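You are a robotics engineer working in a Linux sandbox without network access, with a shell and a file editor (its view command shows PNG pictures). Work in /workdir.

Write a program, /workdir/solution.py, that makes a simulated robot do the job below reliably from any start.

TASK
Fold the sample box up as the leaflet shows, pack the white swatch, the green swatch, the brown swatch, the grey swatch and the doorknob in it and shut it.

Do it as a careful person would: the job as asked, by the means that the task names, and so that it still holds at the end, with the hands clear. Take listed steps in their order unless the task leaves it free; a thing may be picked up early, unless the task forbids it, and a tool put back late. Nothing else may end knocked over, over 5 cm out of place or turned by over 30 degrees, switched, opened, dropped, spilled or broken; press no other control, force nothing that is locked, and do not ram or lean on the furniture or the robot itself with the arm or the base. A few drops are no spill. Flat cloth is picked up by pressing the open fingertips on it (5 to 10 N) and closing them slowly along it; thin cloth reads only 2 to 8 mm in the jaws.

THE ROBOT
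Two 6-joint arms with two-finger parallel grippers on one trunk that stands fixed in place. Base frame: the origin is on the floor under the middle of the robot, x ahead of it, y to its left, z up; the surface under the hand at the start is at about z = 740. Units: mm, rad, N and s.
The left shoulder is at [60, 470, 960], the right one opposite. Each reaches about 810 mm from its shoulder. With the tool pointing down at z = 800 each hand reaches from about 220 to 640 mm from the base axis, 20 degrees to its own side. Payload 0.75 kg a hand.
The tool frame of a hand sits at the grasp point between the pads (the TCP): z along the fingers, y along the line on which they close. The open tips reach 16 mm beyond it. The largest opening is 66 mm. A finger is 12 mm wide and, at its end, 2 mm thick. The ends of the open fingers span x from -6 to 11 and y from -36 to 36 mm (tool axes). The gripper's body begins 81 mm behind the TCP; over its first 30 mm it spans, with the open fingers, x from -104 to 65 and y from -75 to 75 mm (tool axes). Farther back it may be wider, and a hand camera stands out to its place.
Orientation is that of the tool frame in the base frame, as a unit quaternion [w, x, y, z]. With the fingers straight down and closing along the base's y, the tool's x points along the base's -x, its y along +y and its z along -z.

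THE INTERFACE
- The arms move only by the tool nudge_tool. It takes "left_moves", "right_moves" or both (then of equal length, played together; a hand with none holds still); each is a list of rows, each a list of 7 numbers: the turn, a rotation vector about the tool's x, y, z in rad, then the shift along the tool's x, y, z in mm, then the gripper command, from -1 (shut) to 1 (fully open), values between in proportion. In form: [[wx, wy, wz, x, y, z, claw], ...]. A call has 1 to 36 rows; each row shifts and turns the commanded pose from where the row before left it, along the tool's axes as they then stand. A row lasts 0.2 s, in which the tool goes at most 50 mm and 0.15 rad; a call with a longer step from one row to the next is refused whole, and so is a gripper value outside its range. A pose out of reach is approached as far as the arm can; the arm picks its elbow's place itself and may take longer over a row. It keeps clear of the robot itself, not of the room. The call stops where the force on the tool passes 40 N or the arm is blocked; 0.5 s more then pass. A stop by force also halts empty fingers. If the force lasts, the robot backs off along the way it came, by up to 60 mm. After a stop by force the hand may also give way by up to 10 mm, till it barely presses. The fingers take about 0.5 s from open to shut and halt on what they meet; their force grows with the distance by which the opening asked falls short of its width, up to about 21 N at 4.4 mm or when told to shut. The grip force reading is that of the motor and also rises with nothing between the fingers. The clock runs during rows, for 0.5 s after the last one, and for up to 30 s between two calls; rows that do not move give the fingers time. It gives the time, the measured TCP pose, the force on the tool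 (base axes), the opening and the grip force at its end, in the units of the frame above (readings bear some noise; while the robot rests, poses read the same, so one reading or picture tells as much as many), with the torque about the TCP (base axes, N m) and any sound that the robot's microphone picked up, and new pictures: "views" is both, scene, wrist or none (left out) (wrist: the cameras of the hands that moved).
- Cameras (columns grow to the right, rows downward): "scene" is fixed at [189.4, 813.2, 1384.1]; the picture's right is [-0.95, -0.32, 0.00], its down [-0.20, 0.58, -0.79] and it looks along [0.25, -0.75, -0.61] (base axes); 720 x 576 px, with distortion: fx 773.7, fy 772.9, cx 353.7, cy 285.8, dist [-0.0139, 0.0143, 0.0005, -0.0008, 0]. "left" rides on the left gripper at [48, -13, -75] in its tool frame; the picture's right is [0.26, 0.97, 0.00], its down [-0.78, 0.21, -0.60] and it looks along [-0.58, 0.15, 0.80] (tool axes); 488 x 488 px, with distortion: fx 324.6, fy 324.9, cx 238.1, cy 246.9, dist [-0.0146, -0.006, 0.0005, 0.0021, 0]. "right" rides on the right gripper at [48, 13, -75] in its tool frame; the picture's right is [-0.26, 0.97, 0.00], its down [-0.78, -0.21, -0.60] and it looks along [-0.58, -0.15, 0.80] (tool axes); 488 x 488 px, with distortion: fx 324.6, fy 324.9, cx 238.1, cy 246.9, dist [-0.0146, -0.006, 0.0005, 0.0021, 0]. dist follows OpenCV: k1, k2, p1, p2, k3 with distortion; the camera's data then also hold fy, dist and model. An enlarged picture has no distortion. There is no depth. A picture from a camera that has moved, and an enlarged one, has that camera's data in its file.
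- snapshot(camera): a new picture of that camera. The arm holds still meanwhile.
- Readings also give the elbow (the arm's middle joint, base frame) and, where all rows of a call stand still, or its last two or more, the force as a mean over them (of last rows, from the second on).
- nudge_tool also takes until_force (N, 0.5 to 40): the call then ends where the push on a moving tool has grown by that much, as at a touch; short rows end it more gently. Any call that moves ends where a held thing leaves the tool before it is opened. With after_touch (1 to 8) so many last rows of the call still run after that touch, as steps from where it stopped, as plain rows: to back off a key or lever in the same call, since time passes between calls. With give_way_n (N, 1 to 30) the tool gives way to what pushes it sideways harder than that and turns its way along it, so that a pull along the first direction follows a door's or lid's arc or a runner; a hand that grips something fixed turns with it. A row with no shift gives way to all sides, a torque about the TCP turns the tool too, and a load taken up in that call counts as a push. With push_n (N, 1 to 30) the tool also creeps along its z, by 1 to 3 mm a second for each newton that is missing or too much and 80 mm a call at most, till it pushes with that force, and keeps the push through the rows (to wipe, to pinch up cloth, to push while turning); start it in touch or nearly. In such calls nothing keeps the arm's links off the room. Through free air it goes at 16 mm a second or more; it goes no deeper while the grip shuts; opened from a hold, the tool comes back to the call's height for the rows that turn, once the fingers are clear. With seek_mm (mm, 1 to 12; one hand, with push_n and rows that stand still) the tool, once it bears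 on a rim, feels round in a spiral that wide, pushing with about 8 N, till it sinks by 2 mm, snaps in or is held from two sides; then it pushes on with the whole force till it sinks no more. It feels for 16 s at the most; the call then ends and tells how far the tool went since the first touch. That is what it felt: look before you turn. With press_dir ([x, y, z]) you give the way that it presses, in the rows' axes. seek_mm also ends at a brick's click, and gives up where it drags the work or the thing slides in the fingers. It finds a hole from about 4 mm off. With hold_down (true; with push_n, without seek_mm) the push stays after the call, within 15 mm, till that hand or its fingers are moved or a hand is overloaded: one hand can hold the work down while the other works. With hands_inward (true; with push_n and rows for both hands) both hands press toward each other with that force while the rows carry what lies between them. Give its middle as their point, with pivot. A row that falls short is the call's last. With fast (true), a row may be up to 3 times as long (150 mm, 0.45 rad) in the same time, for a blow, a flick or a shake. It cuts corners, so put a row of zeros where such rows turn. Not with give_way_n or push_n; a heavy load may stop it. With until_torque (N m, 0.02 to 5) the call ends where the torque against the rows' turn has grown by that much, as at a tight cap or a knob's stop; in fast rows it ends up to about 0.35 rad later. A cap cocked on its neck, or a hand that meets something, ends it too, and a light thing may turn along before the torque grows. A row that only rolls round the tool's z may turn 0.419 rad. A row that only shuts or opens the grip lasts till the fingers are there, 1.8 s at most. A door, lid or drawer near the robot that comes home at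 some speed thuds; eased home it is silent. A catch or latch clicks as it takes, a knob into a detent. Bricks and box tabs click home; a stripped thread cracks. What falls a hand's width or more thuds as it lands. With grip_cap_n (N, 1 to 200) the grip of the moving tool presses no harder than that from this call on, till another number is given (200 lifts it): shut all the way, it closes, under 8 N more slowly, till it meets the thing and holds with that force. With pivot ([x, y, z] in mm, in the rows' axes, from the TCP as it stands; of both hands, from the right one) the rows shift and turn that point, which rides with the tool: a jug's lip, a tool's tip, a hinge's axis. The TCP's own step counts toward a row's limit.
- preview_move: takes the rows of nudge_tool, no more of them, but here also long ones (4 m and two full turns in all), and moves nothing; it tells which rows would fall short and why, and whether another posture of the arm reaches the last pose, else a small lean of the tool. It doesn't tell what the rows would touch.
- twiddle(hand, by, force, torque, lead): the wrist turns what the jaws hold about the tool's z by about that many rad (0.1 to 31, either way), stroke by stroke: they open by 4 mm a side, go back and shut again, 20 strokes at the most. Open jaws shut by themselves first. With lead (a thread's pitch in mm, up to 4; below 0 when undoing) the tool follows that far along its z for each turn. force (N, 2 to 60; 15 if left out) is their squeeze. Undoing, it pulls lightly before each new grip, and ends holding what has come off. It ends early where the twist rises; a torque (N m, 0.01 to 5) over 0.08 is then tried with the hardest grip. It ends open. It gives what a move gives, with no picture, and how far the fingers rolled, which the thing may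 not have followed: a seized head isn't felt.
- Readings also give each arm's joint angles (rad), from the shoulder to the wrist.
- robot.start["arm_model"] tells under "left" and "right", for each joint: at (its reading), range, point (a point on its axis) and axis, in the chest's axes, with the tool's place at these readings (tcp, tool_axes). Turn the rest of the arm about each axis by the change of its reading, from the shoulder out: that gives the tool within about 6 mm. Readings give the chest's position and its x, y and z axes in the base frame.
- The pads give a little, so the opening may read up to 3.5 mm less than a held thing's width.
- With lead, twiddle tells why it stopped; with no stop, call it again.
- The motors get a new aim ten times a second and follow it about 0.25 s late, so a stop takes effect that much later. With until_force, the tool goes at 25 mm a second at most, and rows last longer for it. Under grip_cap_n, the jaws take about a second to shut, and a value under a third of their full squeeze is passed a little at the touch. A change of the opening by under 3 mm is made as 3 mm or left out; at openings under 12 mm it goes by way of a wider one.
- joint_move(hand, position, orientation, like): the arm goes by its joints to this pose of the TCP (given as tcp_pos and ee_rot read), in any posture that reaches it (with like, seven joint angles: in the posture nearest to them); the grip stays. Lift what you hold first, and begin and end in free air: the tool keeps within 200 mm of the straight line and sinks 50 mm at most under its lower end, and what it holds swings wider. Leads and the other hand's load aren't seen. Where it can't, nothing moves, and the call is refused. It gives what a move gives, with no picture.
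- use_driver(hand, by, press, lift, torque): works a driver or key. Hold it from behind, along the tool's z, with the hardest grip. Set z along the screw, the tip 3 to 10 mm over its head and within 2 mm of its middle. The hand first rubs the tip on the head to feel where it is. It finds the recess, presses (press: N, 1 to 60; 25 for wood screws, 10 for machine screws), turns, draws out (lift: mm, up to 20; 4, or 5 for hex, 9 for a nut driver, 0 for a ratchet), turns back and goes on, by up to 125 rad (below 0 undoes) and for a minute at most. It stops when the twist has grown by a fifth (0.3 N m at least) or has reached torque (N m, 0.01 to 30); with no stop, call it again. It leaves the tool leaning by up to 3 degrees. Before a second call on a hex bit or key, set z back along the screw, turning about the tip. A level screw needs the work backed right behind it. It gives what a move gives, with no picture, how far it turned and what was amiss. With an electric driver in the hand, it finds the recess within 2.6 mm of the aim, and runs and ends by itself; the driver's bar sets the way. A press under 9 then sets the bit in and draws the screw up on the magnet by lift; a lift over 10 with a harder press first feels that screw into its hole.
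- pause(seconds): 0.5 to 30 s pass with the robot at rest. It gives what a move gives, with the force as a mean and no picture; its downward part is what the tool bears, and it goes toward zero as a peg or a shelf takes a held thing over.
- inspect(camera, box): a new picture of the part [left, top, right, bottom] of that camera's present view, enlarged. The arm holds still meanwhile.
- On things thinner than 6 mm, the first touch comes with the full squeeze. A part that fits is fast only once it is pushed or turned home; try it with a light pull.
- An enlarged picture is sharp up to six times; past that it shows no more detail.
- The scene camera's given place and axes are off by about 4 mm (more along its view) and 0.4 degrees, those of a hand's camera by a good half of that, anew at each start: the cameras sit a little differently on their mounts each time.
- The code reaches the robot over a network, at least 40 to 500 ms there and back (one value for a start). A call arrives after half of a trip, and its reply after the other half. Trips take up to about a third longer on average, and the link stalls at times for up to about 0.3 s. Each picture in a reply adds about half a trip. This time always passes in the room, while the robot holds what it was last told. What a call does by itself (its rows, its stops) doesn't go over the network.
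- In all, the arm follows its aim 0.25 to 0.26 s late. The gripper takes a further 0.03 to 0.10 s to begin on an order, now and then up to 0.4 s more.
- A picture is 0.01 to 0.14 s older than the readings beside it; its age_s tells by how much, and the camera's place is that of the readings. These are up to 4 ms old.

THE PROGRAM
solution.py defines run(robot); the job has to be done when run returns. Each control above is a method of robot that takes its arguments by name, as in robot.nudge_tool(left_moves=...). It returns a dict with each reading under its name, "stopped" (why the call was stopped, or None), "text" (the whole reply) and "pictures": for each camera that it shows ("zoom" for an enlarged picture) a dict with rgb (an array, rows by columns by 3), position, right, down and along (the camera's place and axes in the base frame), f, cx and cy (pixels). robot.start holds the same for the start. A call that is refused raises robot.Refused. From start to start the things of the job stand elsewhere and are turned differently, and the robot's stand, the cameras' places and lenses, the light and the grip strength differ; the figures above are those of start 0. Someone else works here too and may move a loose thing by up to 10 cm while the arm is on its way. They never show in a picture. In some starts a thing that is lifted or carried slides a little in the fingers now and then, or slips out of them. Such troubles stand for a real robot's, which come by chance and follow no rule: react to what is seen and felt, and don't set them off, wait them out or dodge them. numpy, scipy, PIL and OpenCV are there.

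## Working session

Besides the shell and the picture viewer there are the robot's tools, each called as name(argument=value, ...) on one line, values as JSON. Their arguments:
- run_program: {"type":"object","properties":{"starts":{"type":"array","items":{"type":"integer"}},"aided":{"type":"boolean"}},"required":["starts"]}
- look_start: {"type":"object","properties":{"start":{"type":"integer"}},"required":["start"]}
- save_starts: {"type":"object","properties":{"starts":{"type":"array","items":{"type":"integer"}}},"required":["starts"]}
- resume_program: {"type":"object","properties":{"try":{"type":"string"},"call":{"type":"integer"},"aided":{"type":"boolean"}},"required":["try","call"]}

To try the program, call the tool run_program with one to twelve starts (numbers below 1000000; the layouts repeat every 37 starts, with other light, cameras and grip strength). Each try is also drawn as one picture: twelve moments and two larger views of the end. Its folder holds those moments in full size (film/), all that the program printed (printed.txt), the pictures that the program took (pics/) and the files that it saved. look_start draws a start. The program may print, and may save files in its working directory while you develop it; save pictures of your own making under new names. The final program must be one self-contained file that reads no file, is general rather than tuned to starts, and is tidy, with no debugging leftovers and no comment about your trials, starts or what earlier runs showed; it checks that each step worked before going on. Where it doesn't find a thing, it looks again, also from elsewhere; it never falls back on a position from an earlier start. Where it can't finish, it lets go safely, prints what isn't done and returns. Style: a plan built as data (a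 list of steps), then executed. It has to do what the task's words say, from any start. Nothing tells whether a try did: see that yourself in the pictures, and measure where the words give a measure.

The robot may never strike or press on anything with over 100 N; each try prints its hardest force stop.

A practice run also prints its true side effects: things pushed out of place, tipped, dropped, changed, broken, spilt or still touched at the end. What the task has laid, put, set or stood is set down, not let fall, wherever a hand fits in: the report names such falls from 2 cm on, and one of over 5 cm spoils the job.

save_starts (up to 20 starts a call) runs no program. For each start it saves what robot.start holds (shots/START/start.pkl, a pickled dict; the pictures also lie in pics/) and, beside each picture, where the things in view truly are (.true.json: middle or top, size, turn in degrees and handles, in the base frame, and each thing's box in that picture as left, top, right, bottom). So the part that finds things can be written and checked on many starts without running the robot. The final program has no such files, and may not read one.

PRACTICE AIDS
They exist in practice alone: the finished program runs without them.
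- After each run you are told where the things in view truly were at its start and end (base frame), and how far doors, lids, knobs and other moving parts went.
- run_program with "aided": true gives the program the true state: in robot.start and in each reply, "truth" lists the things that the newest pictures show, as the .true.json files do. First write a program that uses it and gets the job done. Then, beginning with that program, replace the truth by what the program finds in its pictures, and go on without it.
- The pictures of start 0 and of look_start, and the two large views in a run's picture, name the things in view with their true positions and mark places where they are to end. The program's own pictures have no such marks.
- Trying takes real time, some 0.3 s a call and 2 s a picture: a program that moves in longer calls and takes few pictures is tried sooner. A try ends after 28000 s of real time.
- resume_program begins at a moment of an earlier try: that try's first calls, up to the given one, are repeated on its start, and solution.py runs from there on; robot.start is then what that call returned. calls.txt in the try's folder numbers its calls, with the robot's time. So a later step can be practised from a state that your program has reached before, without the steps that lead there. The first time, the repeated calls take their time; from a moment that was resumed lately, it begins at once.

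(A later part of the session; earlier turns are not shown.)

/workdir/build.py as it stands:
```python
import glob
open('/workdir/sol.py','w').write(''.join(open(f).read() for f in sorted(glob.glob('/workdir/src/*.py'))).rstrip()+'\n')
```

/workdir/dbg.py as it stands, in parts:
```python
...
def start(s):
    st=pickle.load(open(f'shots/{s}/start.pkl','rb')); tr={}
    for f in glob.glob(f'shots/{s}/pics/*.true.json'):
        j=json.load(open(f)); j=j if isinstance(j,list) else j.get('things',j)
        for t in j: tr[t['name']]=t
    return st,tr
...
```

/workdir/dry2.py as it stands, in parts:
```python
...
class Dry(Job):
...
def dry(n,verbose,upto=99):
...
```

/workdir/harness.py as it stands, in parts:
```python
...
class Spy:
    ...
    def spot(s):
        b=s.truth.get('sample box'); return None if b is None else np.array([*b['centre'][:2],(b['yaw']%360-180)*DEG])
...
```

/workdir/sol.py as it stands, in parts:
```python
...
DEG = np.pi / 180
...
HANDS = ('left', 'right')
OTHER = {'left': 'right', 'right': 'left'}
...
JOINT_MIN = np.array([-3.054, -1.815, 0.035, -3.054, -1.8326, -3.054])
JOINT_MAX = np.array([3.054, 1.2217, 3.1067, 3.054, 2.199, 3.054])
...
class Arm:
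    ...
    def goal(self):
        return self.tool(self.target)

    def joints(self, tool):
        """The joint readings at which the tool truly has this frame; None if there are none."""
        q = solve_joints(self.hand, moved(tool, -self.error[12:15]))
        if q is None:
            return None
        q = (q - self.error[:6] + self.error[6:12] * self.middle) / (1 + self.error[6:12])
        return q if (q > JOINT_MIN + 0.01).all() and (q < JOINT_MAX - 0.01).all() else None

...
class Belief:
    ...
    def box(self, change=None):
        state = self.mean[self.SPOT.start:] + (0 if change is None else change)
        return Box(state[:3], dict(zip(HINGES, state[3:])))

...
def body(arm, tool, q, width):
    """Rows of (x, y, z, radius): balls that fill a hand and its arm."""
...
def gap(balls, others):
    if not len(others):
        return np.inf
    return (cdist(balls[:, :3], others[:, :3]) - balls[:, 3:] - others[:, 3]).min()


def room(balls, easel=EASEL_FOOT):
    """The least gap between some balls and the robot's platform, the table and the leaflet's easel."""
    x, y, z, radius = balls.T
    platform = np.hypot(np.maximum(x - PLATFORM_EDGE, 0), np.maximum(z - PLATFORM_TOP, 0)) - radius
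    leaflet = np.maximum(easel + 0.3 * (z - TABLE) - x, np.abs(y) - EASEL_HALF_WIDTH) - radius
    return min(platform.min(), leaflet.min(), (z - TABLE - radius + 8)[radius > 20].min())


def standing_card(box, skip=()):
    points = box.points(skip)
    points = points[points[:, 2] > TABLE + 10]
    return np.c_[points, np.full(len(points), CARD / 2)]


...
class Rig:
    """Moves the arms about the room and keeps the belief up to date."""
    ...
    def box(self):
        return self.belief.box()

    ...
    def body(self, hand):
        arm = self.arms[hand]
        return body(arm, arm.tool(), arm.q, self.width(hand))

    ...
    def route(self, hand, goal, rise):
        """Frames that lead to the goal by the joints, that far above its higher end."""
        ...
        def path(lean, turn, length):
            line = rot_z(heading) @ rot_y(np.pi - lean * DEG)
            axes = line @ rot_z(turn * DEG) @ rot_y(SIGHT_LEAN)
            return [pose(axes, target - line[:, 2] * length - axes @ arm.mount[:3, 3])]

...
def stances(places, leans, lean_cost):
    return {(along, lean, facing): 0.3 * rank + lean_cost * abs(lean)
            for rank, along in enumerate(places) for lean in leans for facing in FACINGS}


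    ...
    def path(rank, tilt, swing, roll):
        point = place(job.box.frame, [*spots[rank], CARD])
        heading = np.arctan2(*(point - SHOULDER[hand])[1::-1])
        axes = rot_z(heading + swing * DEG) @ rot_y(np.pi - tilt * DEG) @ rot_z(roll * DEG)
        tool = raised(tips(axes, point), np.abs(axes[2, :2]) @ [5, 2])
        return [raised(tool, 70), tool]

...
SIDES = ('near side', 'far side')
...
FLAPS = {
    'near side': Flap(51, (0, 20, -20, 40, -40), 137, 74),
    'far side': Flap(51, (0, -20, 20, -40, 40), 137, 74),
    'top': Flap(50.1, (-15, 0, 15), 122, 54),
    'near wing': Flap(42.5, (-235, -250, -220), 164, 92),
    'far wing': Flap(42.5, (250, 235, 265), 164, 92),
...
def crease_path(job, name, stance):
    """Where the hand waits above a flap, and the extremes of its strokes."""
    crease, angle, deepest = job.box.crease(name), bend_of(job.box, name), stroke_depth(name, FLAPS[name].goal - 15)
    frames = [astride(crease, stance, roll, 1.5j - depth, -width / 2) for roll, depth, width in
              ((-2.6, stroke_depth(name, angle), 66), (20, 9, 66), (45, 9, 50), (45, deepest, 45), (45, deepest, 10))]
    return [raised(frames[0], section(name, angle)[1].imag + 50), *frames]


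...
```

```bash
cd /workdir && cat src/g_lid.py src/h_pack.py src/z_plan.py
```

```text
# ---------------------------------------------------------------------------- the lid

SHUT = {'back': 89.5, 'lid': 89.5, 'tuck': 88, 'near wing': 92, 'far wing': 92}


def on_outside(name, folds, distance, off=CARD / 2):
    """The point v + iz of a flap's outer face, this far from its crease, in the box's frame."""
    box = Box(np.zeros(3), folds)
    return complex(*place(inverse(box.frame) @ box.flap(name), [0, distance, -off])[1:])


def in_profile(job, point, pointing, facing):
    """Tips at v + iz, the fingers at an angle from straight down towards +v, closing along u."""
    z = np.array([0, np.sin(pointing * DEG), -np.cos(pointing * DEG)])
    return job.box.frame @ tips(aim(z, np.cross([facing, 0, 0], z)), [0, point.real, point.imag])


def spanning(job, rear_tip, front_tip, facing, force=0j, slack=0):
    """A waypoint with the two tips at these points v + iz."""
    across, middle, frame = front_tip - rear_tip, (front_tip + rear_tip) / 2, job.box.frame
    axes = aim([0, across.imag, -across.real], [facing, 0, 0])
    return Way(frame @ tips(axes, [0, middle.real, middle.imag]), abs(across) + slack,
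               frame[:3, :3] @ [0, force.real, force.imag])


def hold_front(job, hand):
    """Keeps the box down by the top of its front wall, where the lid has room to come over."""
    def path(facing):
        tool = in_profile(job, 88 + 57.5j, -45, facing)
        return [raised(tool, 50), tool]

    option = job.choose([hand], {(facing,): 0 for facing in FACINGS}, path, 0).option
    job.approach(hand, lambda: path(*option)[0], 0)
    job.land(hand, path(*option)[1], 18)
    job.engaged.add(hand)


def raise_back(job, hand):
    """Swings the back wall and the lid up by a wing, so that they stay off the table."""
    name = 'near wing'

    def path(facing, slant):
        frames = []
        for angle in np.linspace(job.box.folds['back'], 92, 9):
            box = job.box.folded({'back': angle, name: min(job.box.folds[name], 97)})
            wing, lean = box.flap(name), (slant + 0.12 * angle) * DEG
            z = -wing[:3, 1] * np.cos(lean) + wing[:3, 0] * np.sin(lean)
            frames.append(tips(aim(z, np.cross(wing[:3, 2], z) * facing), place(wing, [-235, 24, 0])))
        return [backed(frames[0], 50), *frames]

    options = {(facing, slant): 0.1 * (45 - slant) for facing in FACINGS for slant in (35, 40, 45)}
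    hold_front(job, OTHER[hand])
    option = job.choose([hand], options, path, 20).option
    job.approach(hand, lambda: path(*option)[0], 26)
    _, *frames = path(*option)
    pinch(job, hand, frames[0])
    job.foresee({'back': 33, 'lid': 0}, 5)
    job.move(hand, *frames[1:], step=14)
    job.wait(5)
    job.move(hand, *frames[-2:-6:-1], Way(width=26, rows=3), Way(backed(frames[-5], 70), step=25), step=14)
    job.leave(OTHER[hand], 70)
    job.check(hand)
    if job.box.folds['back'] < 20:
        raise Trouble('the back wall has not stayed up')


def push_path(job, facing):
    """Shut fingertips stand the back wall up and bring the lid most of the way over."""
    start = job.box.folds['back'], job.box.folds['lid']
    keys = [(*start, 140, 75, 25), (*start, 140, 75, 3), (55, 0, 140, 75, 3), (72, 0, 110, 75, 3),
            (90, 0, 100, 70, 3), (90, 15, 100, 65, 3), (90, 30, 100, 60, 3), (90, 46, 100, 52, 3),
            (90, 64, 100, 48, 3)]
    keys = keys[:2] + [(max(back, start[0]), max(lid, start[1]), *rest) for back, lid, *rest in keys[2:]]
    frames = [in_profile(job, on_outside('lid', {'back': back, 'lid': lid}, distance, off), pointing, facing)
              for back, lid, distance, pointing, off in keys]
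    behind = moved(frames[0], job.box.frame[:3, 1] * -80)
    return [raised(behind, 120), behind, *frames]


def tuck_path(job, facing):
    """The jaws span the lid's edge, bend the tuck flap under and lead it in behind the front wall."""
    def astride_edge(lid, tuck, reach, force=0j, slack=0):
        folds = {'back': 90, 'lid': lid, 'tuck': tuck}
        return spanning(job, on_outside('lid', folds, 145), on_outside('tuck', folds, reach), facing, force, slack)

    def on_lid(lid, slope):
        rear_tip = on_outside('lid', {'back': 90, 'lid': lid}, 152)
        return spanning(job, rear_tip, rear_tip + 34 * turned(-slope), facing, -4j)

    tuck = job.box.folds['tuck']
    above = astride_edge(np.clip(job.box.folds['lid'], 55, 66), tuck, 30, slack=15)
    return [replace(above, tool=backed(above.tool, 50)), astride_edge(66, tuck, 30),
            astride_edge(67, 88, 30, -3 - 1j), astride_edge(69, 106, 30, -6 - 1j),
            astride_edge(75, 106, 27, -5 - 3j), astride_edge(81, 101, 20, -5 - 4j), on_lid(84, 15), on_lid(90, 2)]


def shut_lid(job, pusher):
    """Brings the lid over with its wings inside the walls, and tucks its flap in."""
    hand, options, before = OTHER[pusher], {(facing,): 0 for facing in FACINGS}, dict(job.box.folds)
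    hold_front(job, hand)
    job.engaged.discard(hand)
    facing = job.choose([pusher], options, lambda facing: push_path(job, facing), 0).option[0]
    job.engaged.add(hand)
    job.approach(pusher, lambda: push_path(job, facing)[0], 0)
    _, *frames = push_path(job, facing)
    job.move(pusher, *frames[:2], free=True)
    job.engaged.add(pusher)
    ajar = {'back': 49, 'lid': 22, 'tuck': before['tuck']}
    job.foresee({'back': 90, 'lid': 61, 'near wing': 92, 'far wing': 94}, 2.5, ajar)
    job.move(pusher, *frames[2:], step=12)
    job.leave(hand, 8)
    job.move(hand, backed(job.arms[hand].goal(), 70))
    job.belief.loosen(5, 1)
    option = job.choose([hand], options, lambda facing: tuck_path(job, facing), 40).option
    job.move(hand, raised(job.arms[hand].goal(), 70))
    job.approach(hand, lambda: tuck_path(job, *option)[0].tool, tuck_path(job, *option)[0].width)
    _, first, *ways = tuck_path(job, *option)
    job.move(hand, first, step=8)
    job.engaged.add(hand)
    stop, rearward = in_profile(job, -95 + 42j, 53, facing), -job.box.frame[:3, 1]
    job.move(pusher, backed(job.arms[pusher].goal(), 50), raised(moved(stop, 60 * rearward), 60),
             moved(stop, 25 * rearward), Way(stop, step=6), step=20)
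    job.move(hand, *ways, step=6)
    job.press(hand, 10)
    job.foresee(SHUT, 2, ajar)
    job.guesses.append({'lid': 74})
    job.move(pusher, backed(stop, 70))
    job.wait(6)
    job.leave(hand, 80)
    job.engaged.clear()
    job.wait(5)
    job.find_box()
    if min(job.box.folds['back'], job.box.folds['lid']) < 84:
        raise Trouble('the lid is not shut')


# ---------------------------------------------------------------------------- carrying the things

SEARCH_SPOTS = [(x, side * y) for x, y in ((300, 400), (390, 370), (480, 400), (560, 320), (250, 300), (450, 240),
                                            (330, 530), (500, 520), (650, 330), (330, 180), (580, 180))
                for side in (1, -1)]
TABLE_SPOTS = grid((220, -680), (640, 680), 10)
BLANK_AREA = np.array([(side * u, v, 0) for u, v in ((175, 160), (115, 215), (160, -315), (100, -372))
                       for side in (-1, 1)])
FRONT_AREA = np.array([(-90, 290, 0), (90, 290, 0)])
SLOTS = dict(zip(THINGS, [(46, 30, 0), (-46, 30, 0), (-52, -41, 90), (52, -41, 90), (0, -45, 0)]))
GRIP_WIDTHS = {name: (25, 36) if name == KNOB else (44, 54) for name in THINGS}


def bulk(name, spot, fingers=False):
    """Balls that fill a thing, and if asked for also the room that fingers need beside it."""
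    if name == KNOB:
        balls = [(0, 0, 9, KNOB_RADIUS + 18 * fingers)]
    else:
        balls = [(x, y, 9, 9) for x in (-30, -10, 10, 30) for y in (-17, 0, 17)]
        balls += [(0, y, 9, 14) for y in (-36, 36) if fingers]
    balls = np.array(balls, float)
    return np.c_[place(on_table(spot), balls[:, :3]), balls[:, 3]]


def grasp_at(spot, in_box, lean, roll=0, turn=0):
    """The tool's frame round a thing: leaning along it, and for want of reach rolled or turned a little."""
    axes = rot_z(turn * DEG) @ rot_y(lean * DEG) @ rot_x(roll * DEG) @ np.diag([-1, 1, -1])
    height = 3.5 + CARD * in_box + 5 * abs(np.sin(lean * DEG)) + OPEN / 2 * abs(np.sin(roll * DEG))
    return on_table(spot) @ tips(axes, [0, 0, height])


class Job(Rig):
    """The rig, with what is known of the things and of where the table is bare."""

    def __init__(self, robot):
        super().__init__(robot)
        self.things, self.lost_at = {}, []
        self.bare = np.zeros(len(TABLE_SPOTS), bool)

    def others(self, name, fingers=False):
        balls = [bulk(thing.name, thing.spot, fingers) for thing in self.things.values() if thing.name != name]
        return np.vstack([np.zeros((0, 4)), *balls])

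    def notice(self, shot):
        """Takes in what a picture shows of the table and of the things that are not yet located."""
        sighting = Sighting(self.belief, shot)
        self.bare |= sighting.under(sighting.cardness, TABLE_SPOTS, np.zeros((1, 3)))[:, 0] < -0.4
        found = sighting.things()
        if self.box.folds['front'] > 80:
            found.update(Sighting(self.belief, shot, True).things(self.box.spot[:2] - 90, self.box.spot[:2] + 90))
        for name, thing in found.items():
            known = self.things.get(name)
            alone = gap(bulk(name, thing.spot), self.others(name)) > -8
            if alone and (not known or thing.score > known.score and not known.in_box):
                self.things[name] = thing

    def view_table(self, x, y, distance):
        hand = 'left' if y > self.box.spot[1] else 'right'
        with suppress(Trouble):
            self.notice(self.view(hand, np.array([x, y, TABLE]), distance, 0))

    def locate(self, *names):
        """Looks for things: where they were lost, where the scene camera shows them, then all over."""
        def missing():
            return [name for name in names if name not in self.things]

        while missing() and self.lost_at:
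            self.view_table(*self.lost_at.pop(), 340)
        if missing():
            for hand in HANDS:
                self.park(hand)
            for name, hint in Sighting(self.belief, self.shot('scene')).things().items():
                if name in missing():
                    self.view_table(*hint.spot[:2], 300)
        for x, y in [self.box.spot[:2] + [0, side] for side in (40, -40) if self.box.folds['front'] > 80] + SEARCH_SPOTS:
            if missing():
                self.view_table(x, y, 360)
        if missing():
            raise Trouble(f'the {missing()[0]} is nowhere to be seen')

    def confirm(self, hand, name, spot, in_box):
        """Looks from where the hand is whether a thing lies at a spot."""
        thing = Sighting(self.belief, self.shot(hand), in_box).confirm(name, spot)
        if not thing:
            self.things.pop(name, None)
            self.lost_at = [spot[:2]]
            raise Trouble(f'the {name} is not where it was')
        self.things[name] = thing


def choose_carry(job, name, goals, into_box):
    """The hand, the grasp (turn of the thing's frame, lean, roll, turn) and the goal that are easiest."""
    spot, plans = job.things[name].spot, []
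    around = np.vstack([standing_card(job.box), job.others(name)])
    easel = max(EASEL_FOOT, spot[0] + 45)
    spins = np.arange(0, 360, 20) if name == KNOB else (0, 180)
    slants = [(0, 0)] if name == KNOB else itertools.product((0, 10, -10), (0, 15, -15))
    grasps = {(spin, roll, turn): 1.2 * abs(roll) + 0.5 * abs(turn) for roll, turn in slants for spin in spins}
    for hand, lean in itertools.product(HANDS, (0, 10, -10, 20, -20, 30, -30, 38, -38, 45, -45)):
        def pick(spin, roll, turn):
            tool = grasp_at(spot + [0, 0, spin * DEG], False, lean, roll, turn)
            return [backed(tool, 55), tool, raised(tool, 35)]

        def put(*goal):
            tool = grasp_at(goal, into_box, lean)
            return [raised(tool, 68 if into_box else 35), tool]

        if not plans or 0.15 * abs(lean) < min(plans)[0]:
            with suppress(Trouble):
                first = job.choose([hand], grasps, pick, OPEN, card=around, easel=easel)
                last = job.choose([hand], goals, put, GRIP_WIDTHS[name][1], card=around)
                spin, roll, turn = first.option
                plans.append((first.cost + last.cost + 0.15 * abs(lean), hand, (spin, lean, roll, turn), last.option))
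    if not plans:
        raise Trouble(f'there is no way to carry the {name}')
    return min(plans)[1:]


def carry(job, name, hand, grasp, goal, into_box):
    """Picks a thing up, carries it low and sets it down at a spot."""
    spin, lean, roll, turn = grasp
    least, most = GRIP_WIDTHS[name]

    def around():
        return grasp_at(job.things[name].spot + [0, 0, spin * DEG], False, lean, roll, turn)

    def still_held():
        if not least < job.width(hand) < most:
            raise Trouble(f'the {name} is not in the hand')

    job.travel(hand, backed(around(), 125 if job.arms[hand].joints(backed(around(), 125)) is not None else 55), OPEN)
    job.confirm(hand, name, job.things[name].spot, False)
    job.move(hand, backed(around(), 55), step=20, free=True)
    job.confirm(hand, name, job.things[name].spot, False)
    tool = around()
    job.lost_at = [job.things.pop(name).spot[:2]]
    job.move(hand, backed(tool, 28), tool, step=12, free=True)
    job.move(hand, Way(width=0, rows=3), hold=3)
    still_held()
    job.carrier, job.carried_from = hand, tool
    along, _, _ = twist(tool, job.arms[hand].tool())[3:]
    rise = job.arms[hand].tool()[2, 3] - tool[2, 3] + OPEN / 2 * abs(np.sin(roll * DEG))
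    down = raised(grasp_at(goal, into_box, lean) @ pose(at=[along, 0, 0]), rise + along * np.sin(lean * DEG))
    try:
        job.move(hand, raised(tool, 35), step=12)
        still_held()
        job.travel(hand, raised(down, 68 if into_box else 35))
        still_held()
        job.move(hand, raised(down, 10), step=12, free=True)
        job.move(hand, raised(down, -2), step=4)
        still_held()
    finally:
        job.lost_at.append(job.arms[hand].tool()[:2, 3])
    job.carrier, width = None, job.width(hand) + 9
    job.move(hand, Way(width=width, rows=3))
    job.move(hand, Way(raised(down, 25), step=10), raised(down, 70))
    above = backed(raised(down, 30), 95)
    job.travel(hand, above if job.arms[hand].joints(above) is not None else raised(down, 70), OPEN)
    job.confirm(hand, name, np.array(goal), into_box)
    job.lost_at = []


def work_area(job):
    """The outline of the part of the table that the blank and the fingers sweep while it is folded."""
    points = [place(job.box.frame, BLANK_AREA), place(on_table(np.multiply(AT_FRONT, [1, 1, DEG])), FRONT_AREA)]
    points += [place(on_table(np.multiply(station, [1, 1, DEG])), BLANK_AREA) for station in STATIONS]
    return cv2.convexHull(np.vstack(points)[:, :2].astype('f4'))[:, 0]


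def apart_from(area, name, spot):
    return -max(inside(area, ball[:2]) + ball[3] for ball in bulk(name, spot))


def parking_spots(job, name):
    """Spots on the bare table beside the work area, with what each costs."""
    area, others, side = work_area(job), job.others(name, True), np.sign(job.things[name].spot[1])
    bare, spots = job.bare | (cdist(TABLE_SPOTS, others[:, :3] * [1, 1, 0]).min(1, initial=99) < 15), {}
    unsure = TABLE_SPOTS[~bare & (TABLE_SPOTS[:, 1] * side > 300)]
    for x, y, _ in grid((270, 340), (570, 620), 15):
        for yaw in (0,) if name == KNOB else np.arange(0, 180, 45) * DEG:
            spot = (x, side * y, yaw)
            if inside(area, spot[:2]) < -20 and apart_from(area, name, spot) > 14:
                free = gap(bulk(name, spot, True), others)
                if free > 0 and gap(bulk(name, spot), np.c_[unsure + [0, 0, TABLE + 9], 0 * unsure[:, 0]]) > 8:
                    for spin in np.arange(0, 360, 45 if name == KNOB else 180) * DEG:
                        spots[x, side * y, yaw + spin] = 0.02 * abs(x - 400) + 0.03 * y + 0.2 * max(25 - free, 0)
    return dict(sorted(spots.items(), key=lambda entry: entry[1])[:300])


def set_aside(job, name):
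    """Carries a thing to a free spot beside the work area."""
    side = np.sign(job.things[name].spot[1])
    for x in (330, 430, 530, None):
        spots = parking_spots(job, name)
        if len(spots) > 100 or x is None:
            break
        job.view_table(x, side * 470, 380)
    carry(job, name, *choose_carry(job, name, spots, False), False)


def make_way(job, name):
    job.locate(*THINGS)
    if apart_from(work_area(job), name, job.things[name].spot) < 6:
        set_aside(job, name)


def places_in_box(job, name):
    """Free spots on the box's floor, with what each costs; the thing's own slot costs least."""
    box, others, spots = job.box, job.others(name), {}
    spare = [(u, v, yaw) for u, v, _ in grid((-78, -60), (78, 60), 12) for yaw in (0, 90)]
    for u, v, yaw in [SLOTS[name]] + spare:
        spot = np.r_[place(box.frame, [u, v, 0])[:2], box.spot[2] + yaw * DEG]
        reach = np.abs(place(inverse(box.frame), bulk(name, spot)[:, :3]) + [0, 2, 0])[:, :2].max(0)
        if (reach + (KNOB_RADIUS if name == KNOB else 9) < [100, 81]).all() and gap(bulk(name, spot), others) > 2:
            for spin in np.arange(0, 360, 30 if name == KNOB else 180) * DEG:
                spots[(*spot[:2], spot[2] + spin)] = 0 if (u, v, yaw) == SLOTS[name] else 40
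    return spots


def pack(job, name):
    """Lays a thing on the box's floor, by way of a nearer spot if one grasp cannot do it."""
    job.locate(name)
    if job.things[name].in_box:
        return
    try:
        plan = choose_carry(job, name, places_in_box(job, name), True)
    except Trouble:
        set_aside(job, name)
        plan = choose_carry(job, name, places_in_box(job, name), True)
    carry(job, name, *plan, True)
    job.check(plan[0])


# ---------------------------------------------------------------------------- getting ready

GAUGING_VIEWS = [((0, 60), 330, 0, 10), ((-100, 90), 230, -90, 0), ((100, 90), 250, 90, 25),
                 ((-30, 130), 200, 0, 25)]


def gauge(job):
    """Finds the blank, and from pictures of it how far the arms and the cameras are off."""
    belief, shots = job.belief, []

    def take_in(shot):
        lost = belief.spread(belief.SPOT.start) > 20
        belief.see(shot, search=(160, 50) if lost else (50, 12))
        shots.append(shot)

    belief.forget()
    take_in(job.shot('scene'))
    for hand in HANDS:
        for (u, v), distance, roll, tilt in GAUGING_VIEWS:
            u, v, roll = (u, v, roll) if hand == 'left' else (u, -110 - v, -roll)
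            take_in(job.view(hand, place(job.box.frame, [u, v, 0]), distance, roll, tilt))
        job.park(hand)
    belief.forget()
    for hand in HANDS:
        belief.see_fingertips(hand, [shot for shot in shots if shot.name == hand])
    fitting = [shot.name for shot in shots if belief.see(shot)]
    if any(fitting.count(hand) < len(GAUGING_VIEWS) - 1 for hand in HANDS):
        raise Trouble('the pictures of the blank do not agree')
    belief.gauged = True


# ---------------------------------------------------------------------------- the plan

# Stations (x, y, yaw in degrees) to which the box is slid, so that each fold is within easy reach.
AT_NEAR_SIDE, AT_FAR_SIDE, AT_BACK, AT_FRONT = (425, 52, 0), (395, 70, 10), (400, -13, 0), (400, 80, 0)
AT_NEAR_WING, AT_FAR_WING = (437, 40, 0), (405, 40, 0)
STATIONS = (AT_NEAR_SIDE, AT_FAR_SIDE, AT_BACK, AT_FRONT, AT_NEAR_WING, AT_FAR_WING)
ON_LID, ON_FRONT = [(0, -200), (0, -240), (-40, -200)], [(0, 170), (0, 115), (-40, 170)]
ATTEMPTS = 5

Step = namedtuple('Step', 'title action arguments station done', defaults=((), None, None))

PLAN = [
    Step('find the blank and gauge the arms', gauge),
    *[Step(f'see that the {name} is out of the way', make_way, (name,)) for name in THINGS],
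    Step('raise the first side wall', first_side),
    Step('raise the near side wall', crease_flap, ('near side',), AT_NEAR_SIDE, creased),
    Step('raise the far side wall', crease_flap, ('far side',), AT_FAR_SIDE, creased),
    Step('turn in the far front ear', turn_ear, ('far front ear', 'left', 132, ON_LID), AT_FAR_SIDE),
    Step('turn in the near front ear', turn_ear, ('near front ear', 'left', 132, ON_LID), AT_FAR_SIDE),
    Step('turn in the far back ear', turn_ear, ('far back ear', 'right', 155, ON_FRONT), AT_BACK),
    Step('turn in the near back ear', turn_ear, ('near back ear', 'right', 155, ON_FRONT), AT_BACK),
    Step('crease the top of the front wall', crease_flap, ('top',), AT_FRONT, creased),
    Step('raise the front wall and lock it over the ears', roll_front, ('left',), AT_FRONT),
    Step('fold in the far wing', crease_flap, ('far wing',), AT_FAR_WING, creased),
    Step('fold in the near wing', crease_flap, ('near wing',), AT_NEAR_WING, creased),
    Step('fold in the tuck flap', crease_flap, ('tuck',), AT_NEAR_WING, creased),
    Step('raise the back wall and the lid', raise_back, ('right',), AT_BACK),
    *[Step(f'pack the {name}', pack, (name,), AT_BACK) for name in THINGS],
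    Step('shut the lid', shut_lid, ('right',), AT_BACK),
]


def carry_out(job, step):
    """Does a step, and tells whether it worked; after trouble it lets go, looks again and repeats it."""
    for attempt in range(ATTEMPTS):
        try:
            if attempt and job.belief.gauged:
                job.find_box()
            if step.done and step.done(job, step.arguments[0]):
                return True
            if step.station:
                bring_box(job, step.station)
            step.action(job, *step.arguments)
            return True
        except (Trouble, job.robot.Refused) as trouble:
            print(f'Trying to {step.title}: {trouble}.')
            with suppress(Trouble, job.robot.Refused):
                job.let_go()
    return False


def run(robot):
    job = Job(robot)
    left_over = list(itertools.dropwhile(lambda step: carry_out(job, step), PLAN))
    for hand in HANDS:
        with suppress(Trouble, robot.Refused):
            job.park(hand)
    if left_over:
        print('Not done:', '; '.join(step.title for step in left_over))
    else:
        print('The box is folded, packed and shut.')
```

```bash
cd /workdir && cat dry2.py dbg.py mont.py; cat solution.py
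```

```text
"""kinematic dry run of the whole plan with a perfect robot"""
import sys,time,traceback
from dbg import *
import sol
class Robot:
    class Refused(Exception): pass
    def __init__(s,st): s.start=st
class Dry(Job):
    def __init__(s,n,verbose):
        st,tr=start(n); super().__init__(Robot(st)); s.v=verbose; s.t=0; s.fake=2; s.worst={}
        b=tr['sample box']; s.belief.mean[Belief.SPOT]=*b['centre'][:2],(b['yaw']%360-180)*DEG; s.belief.gauged=True
        rs=np.random.RandomState(n)
        for a in s.arms.values():
            a.error[:6]=rs.randn(6)*Arm.SPREAD[:6]*.8; a.q=a.target=a.joints(HOME[a.hand])
        s.true={k:Thing(k,np.r_[tr[k]['centre'][:2],tr[k]['yaw']*DEG] if k in tr else np.array([330,-400,0.]),1,False) for k in THINGS}
        y=b['centre'][1]; s.bare=(TABLE_SPOTS[:,1]<y+600)&(TABLE_SPOTS[:,1]>y-705)&(TABLE_SPOTS[:,0]>b['centre'][0]-200)
    def width(s,h): w=s.arms[h].width; return w if w>0 else s.fake
    def wait(s,t): s.t+=t
    def move(s,hand,*ways,step=30,hold=1,free=False,grip=200):
        a=s.arms[hand]; plan=a.schedule([as_way(w) for w in ways],step); s.t+=.2*(len(plan)+hold)+.8; ob=s.body(OTHER[hand])
        for q,w,f in plan[::2]+plan[-1:]:
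            B=body(a,a.tool(q),q,max(w,0))
            for k,g in (('room',room(B,700)),('arm',gap(B,ob)),('thing',gap(B,s.others(s.cur)))): s.worst[k]=min(s.worst.get(k,99),g)
        a.q=a.target=plan[-1][0]; a.width,a.force=plan[-1][1:]
    def shot(s,n): return None
    def look(s,h): return True
    def find_box(s): [s.park(h) for h in HANDS]
    def locate(s,*n): s.things.update({k:s.true[k] for k in n if k not in s.things})
    def notice(s,sh): pass
    def confirm(s,hand,name,spot,in_box): s.true[name]=s.things[name]=Thing(name,np.array(spot),1,in_box)
    def choose(s,*a,**k):
        c=super().choose(*a,**k)
        if s.v and s.cur is None: s.notes.append('%s%s c%.0f'%(c.hand[0],tuple(x if isinstance(x,str) else round(float(x)) for x in c.option),c.cost))
        return c
cc=sol.choose_carry
def choose_carry(job,name,goals,into):
    r=cc(job,name,goals,into); job.notes.append('%s %s -> %s'%(r[0][0],tuple(int(x) for x in r[1]),(np.array(r[2])*[1,1,1/DEG]).round())); return r
sol.choose_carry=choose_carry
def dry(n,verbose,upto=99):
    j=Dry(n,verbose); t0=time.time()
    for st in PLAN[1:upto]:
        j.worst={}; j.notes=[]; j.cur=None; j.fake=2; t=j.t; c0=time.time()
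        try:
            if st.done and st.done(j,st.arguments[0]): continue
            if st.station: bring_box(j,st.station)
            if st.action in (make_way,pack): j.cur=st.arguments[0]; j.fake=30 if j.cur==KNOB else 49
            st.action(j,*st.arguments)
        except Trouble as e:
            print(n,'FAIL',st.title,e,[f.name for f in traceback.extract_tb(e.__traceback__)][1:],j.notes); 
            if st.action not in (make_way,pack): return
        w=j.worst; bad=w and (w['room']<-9 or w['arm']<5 or w['thing']<0)
        if (verbose and j.t>t) or bad: print(n,st.title[:28],'%.0fs cpu%.1f'%(j.t-t,time.time()-c0),{k:round(v) for k,v in w.items() if v<20},'; '.join(j.notes))
    print(n,'total %.0f s, cpu %.0f'%(j.t,time.time()-t0))
if __name__=='__main__':
    v=sys.argv[1]=='v'
    for n in sys.argv[3:]: dry(int(n),v,int(sys.argv[2]))
from sol import *
import json,pickle,glob
np.set_printoptions(precision=1,suppress=True,linewidth=200)
def overlay(B,shot,change=None,gain=1):
    change=np.zeros(9+len(HINGES)) if change is None else change
    cam,box=B.camera(shot)@from_twist(change),B.box(change[6:])
    mask,pts,nrm,own,tol=outline_of(box,shot,cam)
    im=np.clip(shot.rgb*gain,0,255).astype('u1').copy()
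    c=np.nan_to_num(np.clip(B.cardness(shot),-1.5,1.5)); im2=np.dstack([128+c*80,128-c*80,128+0*c]).astype('u1').copy()
    for p in shot.pixels(pts):
        if np.isfinite(p).all() and abs(p).max()<5000:
            for I in (im,im2): cv2.circle(I,tuple(np.round(p).astype(int)),1,(255,255,255) if I is im2 else (255,0,255),-1)
    return im,im2
def sheet(ims,cols,w,name='/tmp/a.png'):
    ims=[cv2.resize(i,(w,int(w*i.shape[0]/i.shape[1])),interpolation=cv2.INTER_AREA) for i in ims]; H=max(i.shape[0] for i in ims)
    ims=[np.pad(i,((0,H-i.shape[0]),(0,0),(0,0))) for i in ims]
    while len(ims)%cols: ims.append(ims[0]*0)
    cv2.imwrite(name,np.vstack([np.hstack(ims[k:k+cols]) for k in range(0,len(ims),cols)])[...,::-1])
def start(s):
    st=pickle.load(open(f'shots/{s}/start.pkl','rb')); tr={}
    for f in glob.glob(f'shots/{s}/pics/*.true.json'):
        j=json.load(open(f)); j=j if isinstance(j,list) else j.get('things',j)
        for t in j: tr[t['name']]=t
    return st,tr
from harness import fat_shot
def load(run,k):
    d=pickle.load(open(glob.glob(f'runs/{run}*/rec/%03d.pkl'%k)[0],'rb')); d['shot']=fat_shot(d['shot']); return d
def refit(d):
    B=d['belief']; ok=B.see(d['shot'],*d['extra']) if d['kind']=='see' else None; return ok
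def show(run,ks,cols=6,w=330,both=True):
    out=[]
    for k in ks:
        d=load(run,k); ok=refit(d); a,b=overlay(d['belief'],d['shot']); cv2.putText(a,f'{k} {ok}',(5,25),0,.9,(255,255,0),2); out+=[a,b] if both else [a]
    sheet(out,cols,w)
import cv2,numpy as np,glob,sys
# usage: mont.py run cols width names...
run=sys.argv[1]
if run=='last': run=sorted(glob.glob('runs/*'))[-1]
elif not run.startswith('runs'): run=sorted(glob.glob(f'runs/{run}*'))[-1]
cols=int(sys.argv[2]); W=int(sys.argv[3]); fs=[]
for n in sys.argv[4:]: fs+=sorted(glob.glob(f'{run}/pics/{n}.png') or glob.glob(f'{run}/film/{n}.png') or glob.glob(f'{run}/{n}.png'))
ims=[]
for f in fs:
    m=cv2.imread(f); k=W/m.shape[1]; m=cv2.resize(m,None,fx=k,fy=k,interpolation=cv2.INTER_AREA if k<1 else cv2.INTER_CUBIC)
    m=(255*(m/255.)**.8).astype('u1'); cv2.putText(m,f.split('/')[-1][:-4],(3,14),0,.5,(0,255,255),1); ims.append(m)
H=max(m.shape[0] for m in ims); ims=[np.pad(m,((0,H-m.shape[0]),(0,W-m.shape[1]),(0,0))) for m in ims]
while len(ims)%cols: ims.append(ims[0]*0)
cv2.imwrite('/tmp/a.png',np.vstack([np.hstack(ims[i:i+cols]) for i in range(0,len(ims),cols)]))
import sys; sys.path.insert(0,'/workdir')
from harness import *
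def run(robot):
    t0=time.time(); spy=begin(robot); job=Rig(spy); gauge(job); B=job.belief
    log('gauged',spy.clock,[(a.error[:6]/DEG).round(1) for a in job.arms.values()])
    record('survey',copy.deepcopy(B),job.shot('scene'))
    for h,s in (('left',1),('right',-1)):
        for x,y in ((290,400),(450,380),(600,380)):
            record('survey',copy.deepcopy(B),job.view(h,np.array([x,s*(y+40*(s<0)),TABLE]),340,0))
        for n,t in list(spy.truth.items()):
            if 'box' not in n and ('swatch' in n or 'knob' in n) and t['centre'][1]*s>0:
                sh=job.view(h,np.array(t['centre']),170,None,5); record('hover',copy.deepcopy(B),sh,n)
        job.park(h)
    print('clock',spy.clock,'real',round(time.time()-t0),time.strftime('%H:%M:%S'))
```

```bash
cd /workdir && python3 build.py && (export OMP_NUM_THREADS=1 OPENBLAS_NUM_THREADS=1; (timeout 560 python3 dry2.py q 99 $(seq 0 18) > /tmp/dryA.txt 2>&1 &) ; timeout 560 python3 dry2.py q 99 $(seq 19 36) > /tmp/dryB.txt 2>&1; sleep 15; cat /tmp/dryA.txt /tmp/dryB.txt | cut -c1-220)
```

```text
0 total 1224 s, cpu 4
1 total 1324 s, cpu 5
2 total 1227 s, cpu 4
3 raise the back wall and the  58s cpu0.1 {'thing': -3} 
3 total 1251 s, cpu 4
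4 FAIL raise the first side wall neither side wall can be reached ['first_side'] []
5 total 1270 s, cpu 4
6 pack the doorknob 27s cpu0.2 {'room': -26, 'thing': 7} r (20, -30, 0, 0) -> [400. -58. 330.]
6 total 1215 s, cpu 4
7 total 1208 s, cpu 3
8 total 1243 s, cpu 3
9 total 1274 s, cpu 4
10 total 1219 s, cpu 4
11 total 1251 s, cpu 4
12 FAIL raise the first side wall neither side wall can be reached ['first_side'] []
13 FAIL pack the brown swatch the left arm has no free way ['pack', 'carry', 'travel'] ['l (0, -20, -10, -15) -> [348. -54. 270.]']
13 FAIL shut the lid the left arm has no free way ['shut_lid', 'hold_front', 'approach', 'travel'] []
14 FAIL raise the near side wall there is no way to reach the place ['bring_box', 'slide', 'choose', 'choose'] []
15 total 1252 s, cpu 4
16 total 1252 s, cpu 4
17 FAIL raise the first side wall neither side wall can be reached ['first_side'] []
18 total 1251 s, cpu 4
19 total 1283 s, cpu 4
20 FAIL raise the first side wall neither side wall can be reached ['first_side'] []
21 total 1254 s, cpu 4
22 total 1223 s, cpu 4
23 FAIL raise the first side wall neither side wall can be reached ['first_side'] []
24 total 1243 s, cpu 4
25 total 1240 s, cpu 4
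26 FAIL raise the first side wall neither side wall can be reached ['first_side'] []
27 FAIL raise the near side wall there is no way to reach the place ['bring_box', 'slide', 'choose', 'choose'] []
28 total 1204 s, cpu 3
29 total 1230 s, cpu 3
30 FAIL raise the first side wall neither side wall can be reached ['first_side'] []
31 total 1211 s, cpu 3
32 FAIL raise the near side wall there is no way to reach the place ['bring_box', 'slide', 'choose', 'choose'] []
33 total 1265 s, cpu 4
34 FAIL raise the first side wall neither side wall can be reached ['first_side'] []
35 total 1292 s, cpu 4
36 total 1192 s, cpu 3
```

```bash
cd /workdir && cat > t16.py <<'E'
from dry2 import *
for n in map(int,sys.argv[1:]):
    j=Dry(n,0); j.cur=None; j.notes=[]
    out=[]
    for name in SIDES:
        best=None
        for hand in HANDS:
          for st in stances(FLAPS[name].places+(60,-60),(0,6,-6,12,-12,20,-20),.5):
            ways=crease_path(j,name,st); a=j.arms[hand]
            Q=[a.joints(w) for w in ways]
            if any(q is None for q in Q): continue
            Q=np.array(Q); margin=min((Q-JOINT_MIN).min(),(JOINT_MAX-Q).min(),Q[:,4].min()-.15,(Q[:,2].min()-.35)/2)/DEG
            B=np.vstack([body(a,w,q,66) for w,q in zip(ways,Q)]); r=room(B); r2=room(B,j.box.spot[0]+240)
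            sc=min(margin-1,r2+10)-.2*abs(st[1])
            if best is None or sc>best[0]: best=(round(sc),hand[0],st,round(margin),round(r),round(r2))
        out.append((name[0],best))
    print(n,(j.box.spot*[1,1,1/DEG]).round(),out)
E
python3 t16.py $(seq 0 36) | sed 's/np.float64//g'; python3 - <<'E'
import sys; sys.path.insert(0,'/workdir')
from dbg import *
for n in (0,4,12,17,20,23):
    st,tr=start(n); print(n,[(k,tr[k]['centre'],tr[k].get('size'),tr[k].get('yaw')) for k in tr if 'box' not in k and 'swatch' not in k and 'knob' not in k], tr['sample box']['centre'])
E
```

```text
0 [403.  48. -18.] [('n', (3, 'r', (-60, -12, -1), 7, -1, -1)), ('f', (7, 'r', (60, 20, -1), 12, 22, 22))]
1 [373.  27.   9.] [('n', (2, 'r', (-60, -20, 1), 7, -2, -2)), ('f', (13, 'l', (-60, -12, 1), 17, 25, 25))]
2 [413.  85.   7.] [('n', (14, 'l', (60, 12, 1), 17, 14, 14)), ('f', (12, 'l', (-60, -12, 1), 15, 25, 25))]
3 [416. -13.  -7.] [('n', (8, 'r', (-60, -20, 1), 13, 14, 14)), ('f', (4, 'r', (60, 20, -1), 9, 22, 22))]
4 [484.  71. -23.] [('n', None), ('f', None)]
5 [357. 118.   2.] [('n', (-10, 'l', (0, 0, 1), 15, -20, -20)), ('f', (19, 'l', (-60, 0, -1), 20, 26, 26))]
6 [460.  70.  -5.] [('n', (3, 'l', (60, 20, -1), 8, 22, 22)), ('f', None)]
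7 [375. 135.  -2.] [('n', (-1, 'l', (60, 0, 1), 20, -11, -11)), ('f', (17, 'l', (-60, 0, 1), 18, 26, 26))]
8 [357. 136.  -4.] [('n', (-9, 'l', (60, 0, -1), 19, -19, -19)), ('f', (21, 'l', (-60, 0, 1), 22, 26, 26))]
9 [418.  69.   2.] [('n', (10, 'l', (60, 12, -1), 14, 23, 23)), ('f', (5, 'l', (-60, -12, 1), 8, 16, 25))]
10 [416.  82. -28.] [('n', (4, 'r', (-60, -20, -1), 9, 6, 6)), ('f', (6, 'r', (60, 20, 1), 11, 24, 24))]
11 [347.  74.  23.] [('n', (3, 'l', (-60, 6, 1), 7, -5, -5)), ('f', (25, 'l', (-60, 0, -1), 26, 26, 26))]
12 [489.  51. -19.] [('n', None), ('f', None)]
13 [411.  78.  -6.] [('n', (10, 'l', (60, 12, 1), 13, 26, 26)), ('f', (0, 'l', (-60, -12, -1), 4, 15, 26))]
14 [403.  16. -17.] [('n', (7, 'r', (-60, -12, -1), 11, -1, -1)), ('f', (11, 'r', (60, 20, -1), 16, 22, 22))]
15 [388.  27.  29.] [('n', (12, 'l', (20, 12, 1), 16, 5, 5)), ('f', (21, 'l', (-60, -12, -1), 24, 26, 26))]
16 [425. -66.  -9.] [('n', (12, 'r', (-60, -12, 1), 16, 23, 23)), ('f', (9, 'r', (60, 12, -1), 13, 20, 25))]
17 [458. -19.   1.] [('n', (-2, 'r', (-60, -20, 1), 3, 22, 22)), ('f', None)]
18 [405. 181.   4.] [('n', (20, 'l', (40, 0, 1), 21, 11, 11)), ('f', (19, 'l', (-40, 0, 1), 20, 26, 26))]
19 [392.  41.   2.] [('n', (8, 'l', (60, 6, 1), 11, -1, -1)), ('f', (7, 'l', (-60, -12, 1), 10, 25, 25))]
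20 [467.  37. -23.] [('n', (0, 'r', (-60, -20, -1), 5, 24, 24)), ('f', (-2, 'r', (60, 20, -1), 3, 10, 22))]
21 [441. 108. -22.] [('n', (0, 'l', (60, 20, -1), 5, 22, 22)), ('f', None)]
22 [458. 121.   1.] [('n', (8, 'l', (60, 12, -1), 11, 25, 25)), ('f', (-1, 'l', (-60, -12, 1), 2, -26, 25))]
23 [464.  55.  -8.] [('n', (-3, 'l', (60, 20, -1), 2, 22, 22)), ('f', None)]
24 [409. 106.   0.] [('n', (13, 'l', (60, 0, -1), 14, 17, 17)), ('f', (9, 'l', (-60, -6, 1), 11, 22, 26))]
25 [428.  89.  -3.] [('n', (10, 'l', (60, 12, -1), 14, 25, 25)), ('f', (2, 'l', (-60, -12, 1), 5, -1, 25))]
26 [470.   2.  -3.] [('n', None), ('f', None)]
27 [382.  25. -37.] [('n', (9, 'r', (-40, -6, -1), 12, 4, 4)), ('f', (15, 'r', (60, 20, 1), 20, 24, 24))]
28 [411.  44. -11.] [('n', (6, 'l', (60, 20, -1), 11, 22, 22)), ('f', (-1, 'r', (60, 20, -1), 4, 22, 22))]
29 [411. 111.  14.] [('n', (18, 'l', (60, 6, 1), 20, 10, 10)), ('f', (18, 'l', (-60, -6, 1), 20, 26, 26))]
30 [448. -37.  20.] [('n', (4, 'l', (60, 20, 1), 9, 24, 24)), ('f', (2, 'l', (-60, -20, 1), 7, 21, 22))]
31 [395.  64.   3.] [('n', (11, 'l', (60, 0, -1), 12, 1, 1)), ('f', (10, 'l', (-60, -12, 1), 13, 25, 25))]
32 [395.  26. -17.] [('n', (5, 'r', (-40, -12, -1), 9, -3, -3)), ('f', (12, 'r', (60, 20, -1), 17, 22, 22))]
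33 [388.  37.   9.] [('n', (4, 'l', (40, 0, 1), 6, -6, -6)), ('f', (11, 'l', (-60, -12, 1), 14, 25, 25))]
34 [457.  18.  -3.] [('n', (-4, 'r', (-60, -20, 1), 1, 22, 22)), ('f', None)]
35 [390.  63.  21.] [('n', (11, 'l', (20, 6, 1), 14, 4, 4)), ('f', (20, 'l', (-60, -12, -1), 23, 26, 26))]
36 [423. -11.   1.] [('n', (4, 'r', (-60, -20, 1), 9, 22, 22)), ('f', None)]
0 [] [403.0, 48.0, 741.0]
4 [] [484.0, 71.0, 741.0]
12 [] [489.0, 51.0, 741.0]
17 [] [458.0, -19.0, 741.0]
20 [] [467.0, 37.0, 741.0]
23 [] [464.0, 55.0, 741.0]
```

```bash
cd /workdir && cat > t16.py <<'E'
from dry2 import *
for n in map(int,sys.argv[1:]):
    j=Dry(n,0); j.cur=None; j.notes=[]
    out=[]
    for L in (12,18,24,30):
      best=None
      for name in SIDES:
        for hand in HANDS:
          for st in stances((0,40,-40,60,-60,72,-72),(0,L,-L),.5):
            ways=crease_path(j,name,st); a=j.arms[hand]
            Q=[a.joints(w) for w in ways]
            if any(q is None for q in Q): continue
            Q=np.array(Q); margin=min((Q-JOINT_MIN).min(),(JOINT_MAX-Q).min(),Q[:,4].min()-.15,(Q[:,2].min()-.35)/2)/DEG
            B=np.vstack([body(a,w,q,66) for w,q in zip(ways,Q)]); r=room(B)
            sc=min(margin-1,r+10)
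            if best is None or sc>best[0]: best=(round(sc),name[0],hand[0],st,round(margin),round(r))
      out.append(best)
    print(n,(j.box.spot*[1,1,1/DEG]).round(),out)
E
python3 t16.py 4 6 12 17 20 21 22 23 26 28 30 34 36 | sed "s/np.float64//g;s/'//g;s/ //g"; cat > t17.py <<'E'
from dry2 import *
import dry2
n=int(sys.argv[1])
tr0=Rig.travel
def travel(s,hand,goal,width=None):
    try: tr0(s,hand,goal,width)
    except Trouble:
        arm=s.arms[hand]; print('from',arm.goal()[:3,3],arm.target,'to',goal[:3,3],arm.joints(goal),'other',s.arms[OTHER[hand]].goal()[:3,3],s.engaged)
        for rise in (0,30,70,130):
            fr=s.route(hand,goal,rise); B=np.vstack([body(arm,f,arm.joints(f),66) for f in fr]); print(rise,room(B),gap(B,standing_card(s.box)),gap(B,s.body(OTHER[hand])),[f[:3,3].round() for f in fr[::3]])
        raise
Rig.travel=travel
dry(n,1)
E
python3 t17.py 13 | cut -c1-330 | tail -22
```

```text
4[484.71.-23.][None,None,(3,n,r,(-72,-24,-1),4,22),(7,n,r,(-72,-30,-1),8,19)]
6[460.70.-5.][(5,n,l,(72,12,-1),6,25),(7,n,l,(72,18,-1),8,23),(9,n,l,(72,24,-1),10,20),(11,n,l,(72,30,-1),12,17)]
12[489.51.-19.][None,None,(3,n,r,(-72,-24,1),4,20),(7,n,r,(-72,-30,1),8,17)]
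17[458.-19.1.][None,(3,n,r,(-72,-18,1),4,23),(6,n,r,(-72,-24,1),7,20),(8,n,r,(-72,-30,1),9,17)]
20[467.37.-23.][(0,n,r,(-72,-12,-1),1,26),(5,n,r,(-72,-18,-1),6,24),(9,n,r,(-72,-24,-1),10,22),(9,f,r,(72,30,1),10,14)]
21[441.108.-22.][(3,n,l,(72,12,-1),4,25),(4,n,l,(72,18,-1),5,23),(5,n,l,(72,24,-1),6,20),(7,n,r,(-72,-30,-1),8,19)]
22[458.121.1.][(11,n,l,(72,12,-1),12,25),(12,n,l,(60,18,-1),13,23),(11,n,l,(72,24,1),12,22),(14,n,l,(72,30,-1),15,17)]
23[464.55.-8.][None,(2,n,l,(72,18,-1),3,23),(4,n,l,(72,24,-1),5,20),(6,n,l,(72,30,-1),7,17)]
26[470.2.-3.][None,None,(2,n,r,(-72,-24,1),3,20),(5,n,r,(-72,-30,1),6,17)]
28[411.44.-11.][(8,n,l,(72,12,-1),9,25),(10,n,l,(72,18,-1),11,23),(12,n,l,(72,24,-1),13,20),(14,n,l,(72,30,-1),15,17)]
30[448.-37.20.][(5,n,l,(72,12,1),6,26),(9,n,l,(72,18,1),10,24),(13,n,l,(72,24,1),14,22),(10,f,l,(-60,-30,-1),11,19)]
34[457.18.-3.][None,(1,n,r,(-72,-18,1),2,23),(5,n,r,(-72,-24,1),6,20),(7,n,r,(-72,-30,-1),8,19)]
36[423.-11.1.][(6,n,r,(-72,-12,1),7,25),(9,n,r,(-72,-18,1),10,23),(10,n,r,(-72,-24,-1),11,22),(9,n,r,(-72,-30,-1),10,19)]
13 raise the front wall and loc 110s cpu0.3 {} l(-1,) c0; l(-1,) c0; r(25, 35, 30, -1) c31; r(6, -35, -20, 1) c3; r(3, 40, 40, 150) c9
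13 fold in the far wing 110s cpu0.1 {} l('near side', 0, 0, 1) c0; r(250, 0, 1) c0
13 fold in the near wing 107s cpu0.1 {} l('near side', 0, 0, 1) c0; r(-250, 0, 1) c1
13 fold in the tuck flap 78s cpu0.1 {} r(15, 0, -1) c0
13 raise the back wall and the  58s cpu0.1 {'thing': 8} l('near side', 0, 0, 1) c0; l(1,) c0; r(1, 45) c5
13 pack the white swatch 27s cpu0.4 {} l (180, -20, 0, 0) -> [446.  17.   0.]
13 pack the green swatch 25s cpu0.2 {} l (0, 0, 0, 0) -> [354.  17.   0.]
from [693.9 457.2 801.5] [-0.1  1.   0.7  0.3  1.1 -1.5] to [348.  -52.2 837.8] [-1.   0.8  1.1 -0.3  0.9  0.6] other [ 290. -376.  980.] set()
0 -57.47631591954456 15.233026337646503 193.12134162822508 [array([687., 402., 803.]), array([639., 246., 809.]), array([553., 109., 817.]), array([437.,   1., 829.])]
30 -49.57846078721036 34.791851309279544 184.09488634720083 [array([694., 457., 868.]), array([661., 296., 868.]), array([587., 151., 868.]), array([479.,  32., 868.]), array([348., -52., 868.])]
70 -39.0570262044331 34.791851309279544 177.7212943321505 [array([694., 457., 908.]), array([657., 282., 908.]), array([571., 126., 908.]), array([446.,   5., 908.]), array([348., -52., 838.])]
130 -54.01258732533586 34.791851309279544 181.17492513227168 [array([694., 457., 802.]), array([663., 298., 840.]), array([592., 153., 881.]), array([484.,  33., 923.]), array([348., -52., 968.])]
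13 FAIL pack the brown swatch the left arm has no free way ['pack', 'carry', 'travel', 'travel'] ['l (0, -20, -10, -15) -> [348. -54. 270.]']
13 pack the brown swatch 19s cpu0.2 {} l (0, -20, -10, -15) -> [348. -54. 270.]
13 pack the grey swatch 25s cpu0.2 {} r (0, -10, 0, 0) -> [452. -54.  90.]
13 pack the doorknob 27s cpu0.1 {'thing': 17} r (0, 0, 0, 0) -> [400. -58.   0.]
from [693.9 457.2 801.5] [-0.1  1.   0.7  0.3  1.1 -1.5] to [400.   83.3 861.1] [-0.6  0.5  1.8 -1.2  0.6  1.8] other [403.7 -58.  887. ] set()
0 -46.526990564665084 43.56366426429873 58.46700613470881 [array([685., 426., 802.]), array([648., 336., 802.]), array([601., 256., 805.]), array([547., 189., 818.]), array([491., 136., 835.]), array([436.,  99., 852.])]
30 -32.365719857301315 54.10233612657248 58.46700613470881 [array([694., 457., 891.]), array([666., 358., 891.]), array([620., 269., 891.]), array([563., 194., 891.]), array([502., 137., 891.]), array([440.,  98., 891.]), array([400.,  83., 861.])]
70 -26.22115478412752 54.10233612657248 58.46700613470881 [array([694., 457., 931.]), array([671., 353., 931.]), array([625., 259., 931.]), array([563., 181., 931.]), array([493., 124., 931.]), array([423.,  90., 931.])]
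130 -39.74555025434552 54.10233612657248 58.08063737145007 [array([694., 457., 802.]), array([665., 362., 830.]), array([621., 275., 863.]), array([563., 200., 901.]), array([496., 139., 940.]), array([424.,  94., 979.])]
13 FAIL shut the lid the left arm has no free way ['shut_lid', 'hold_front', 'approach', 'travel', 'travel'] ['l(1,) c0']
```

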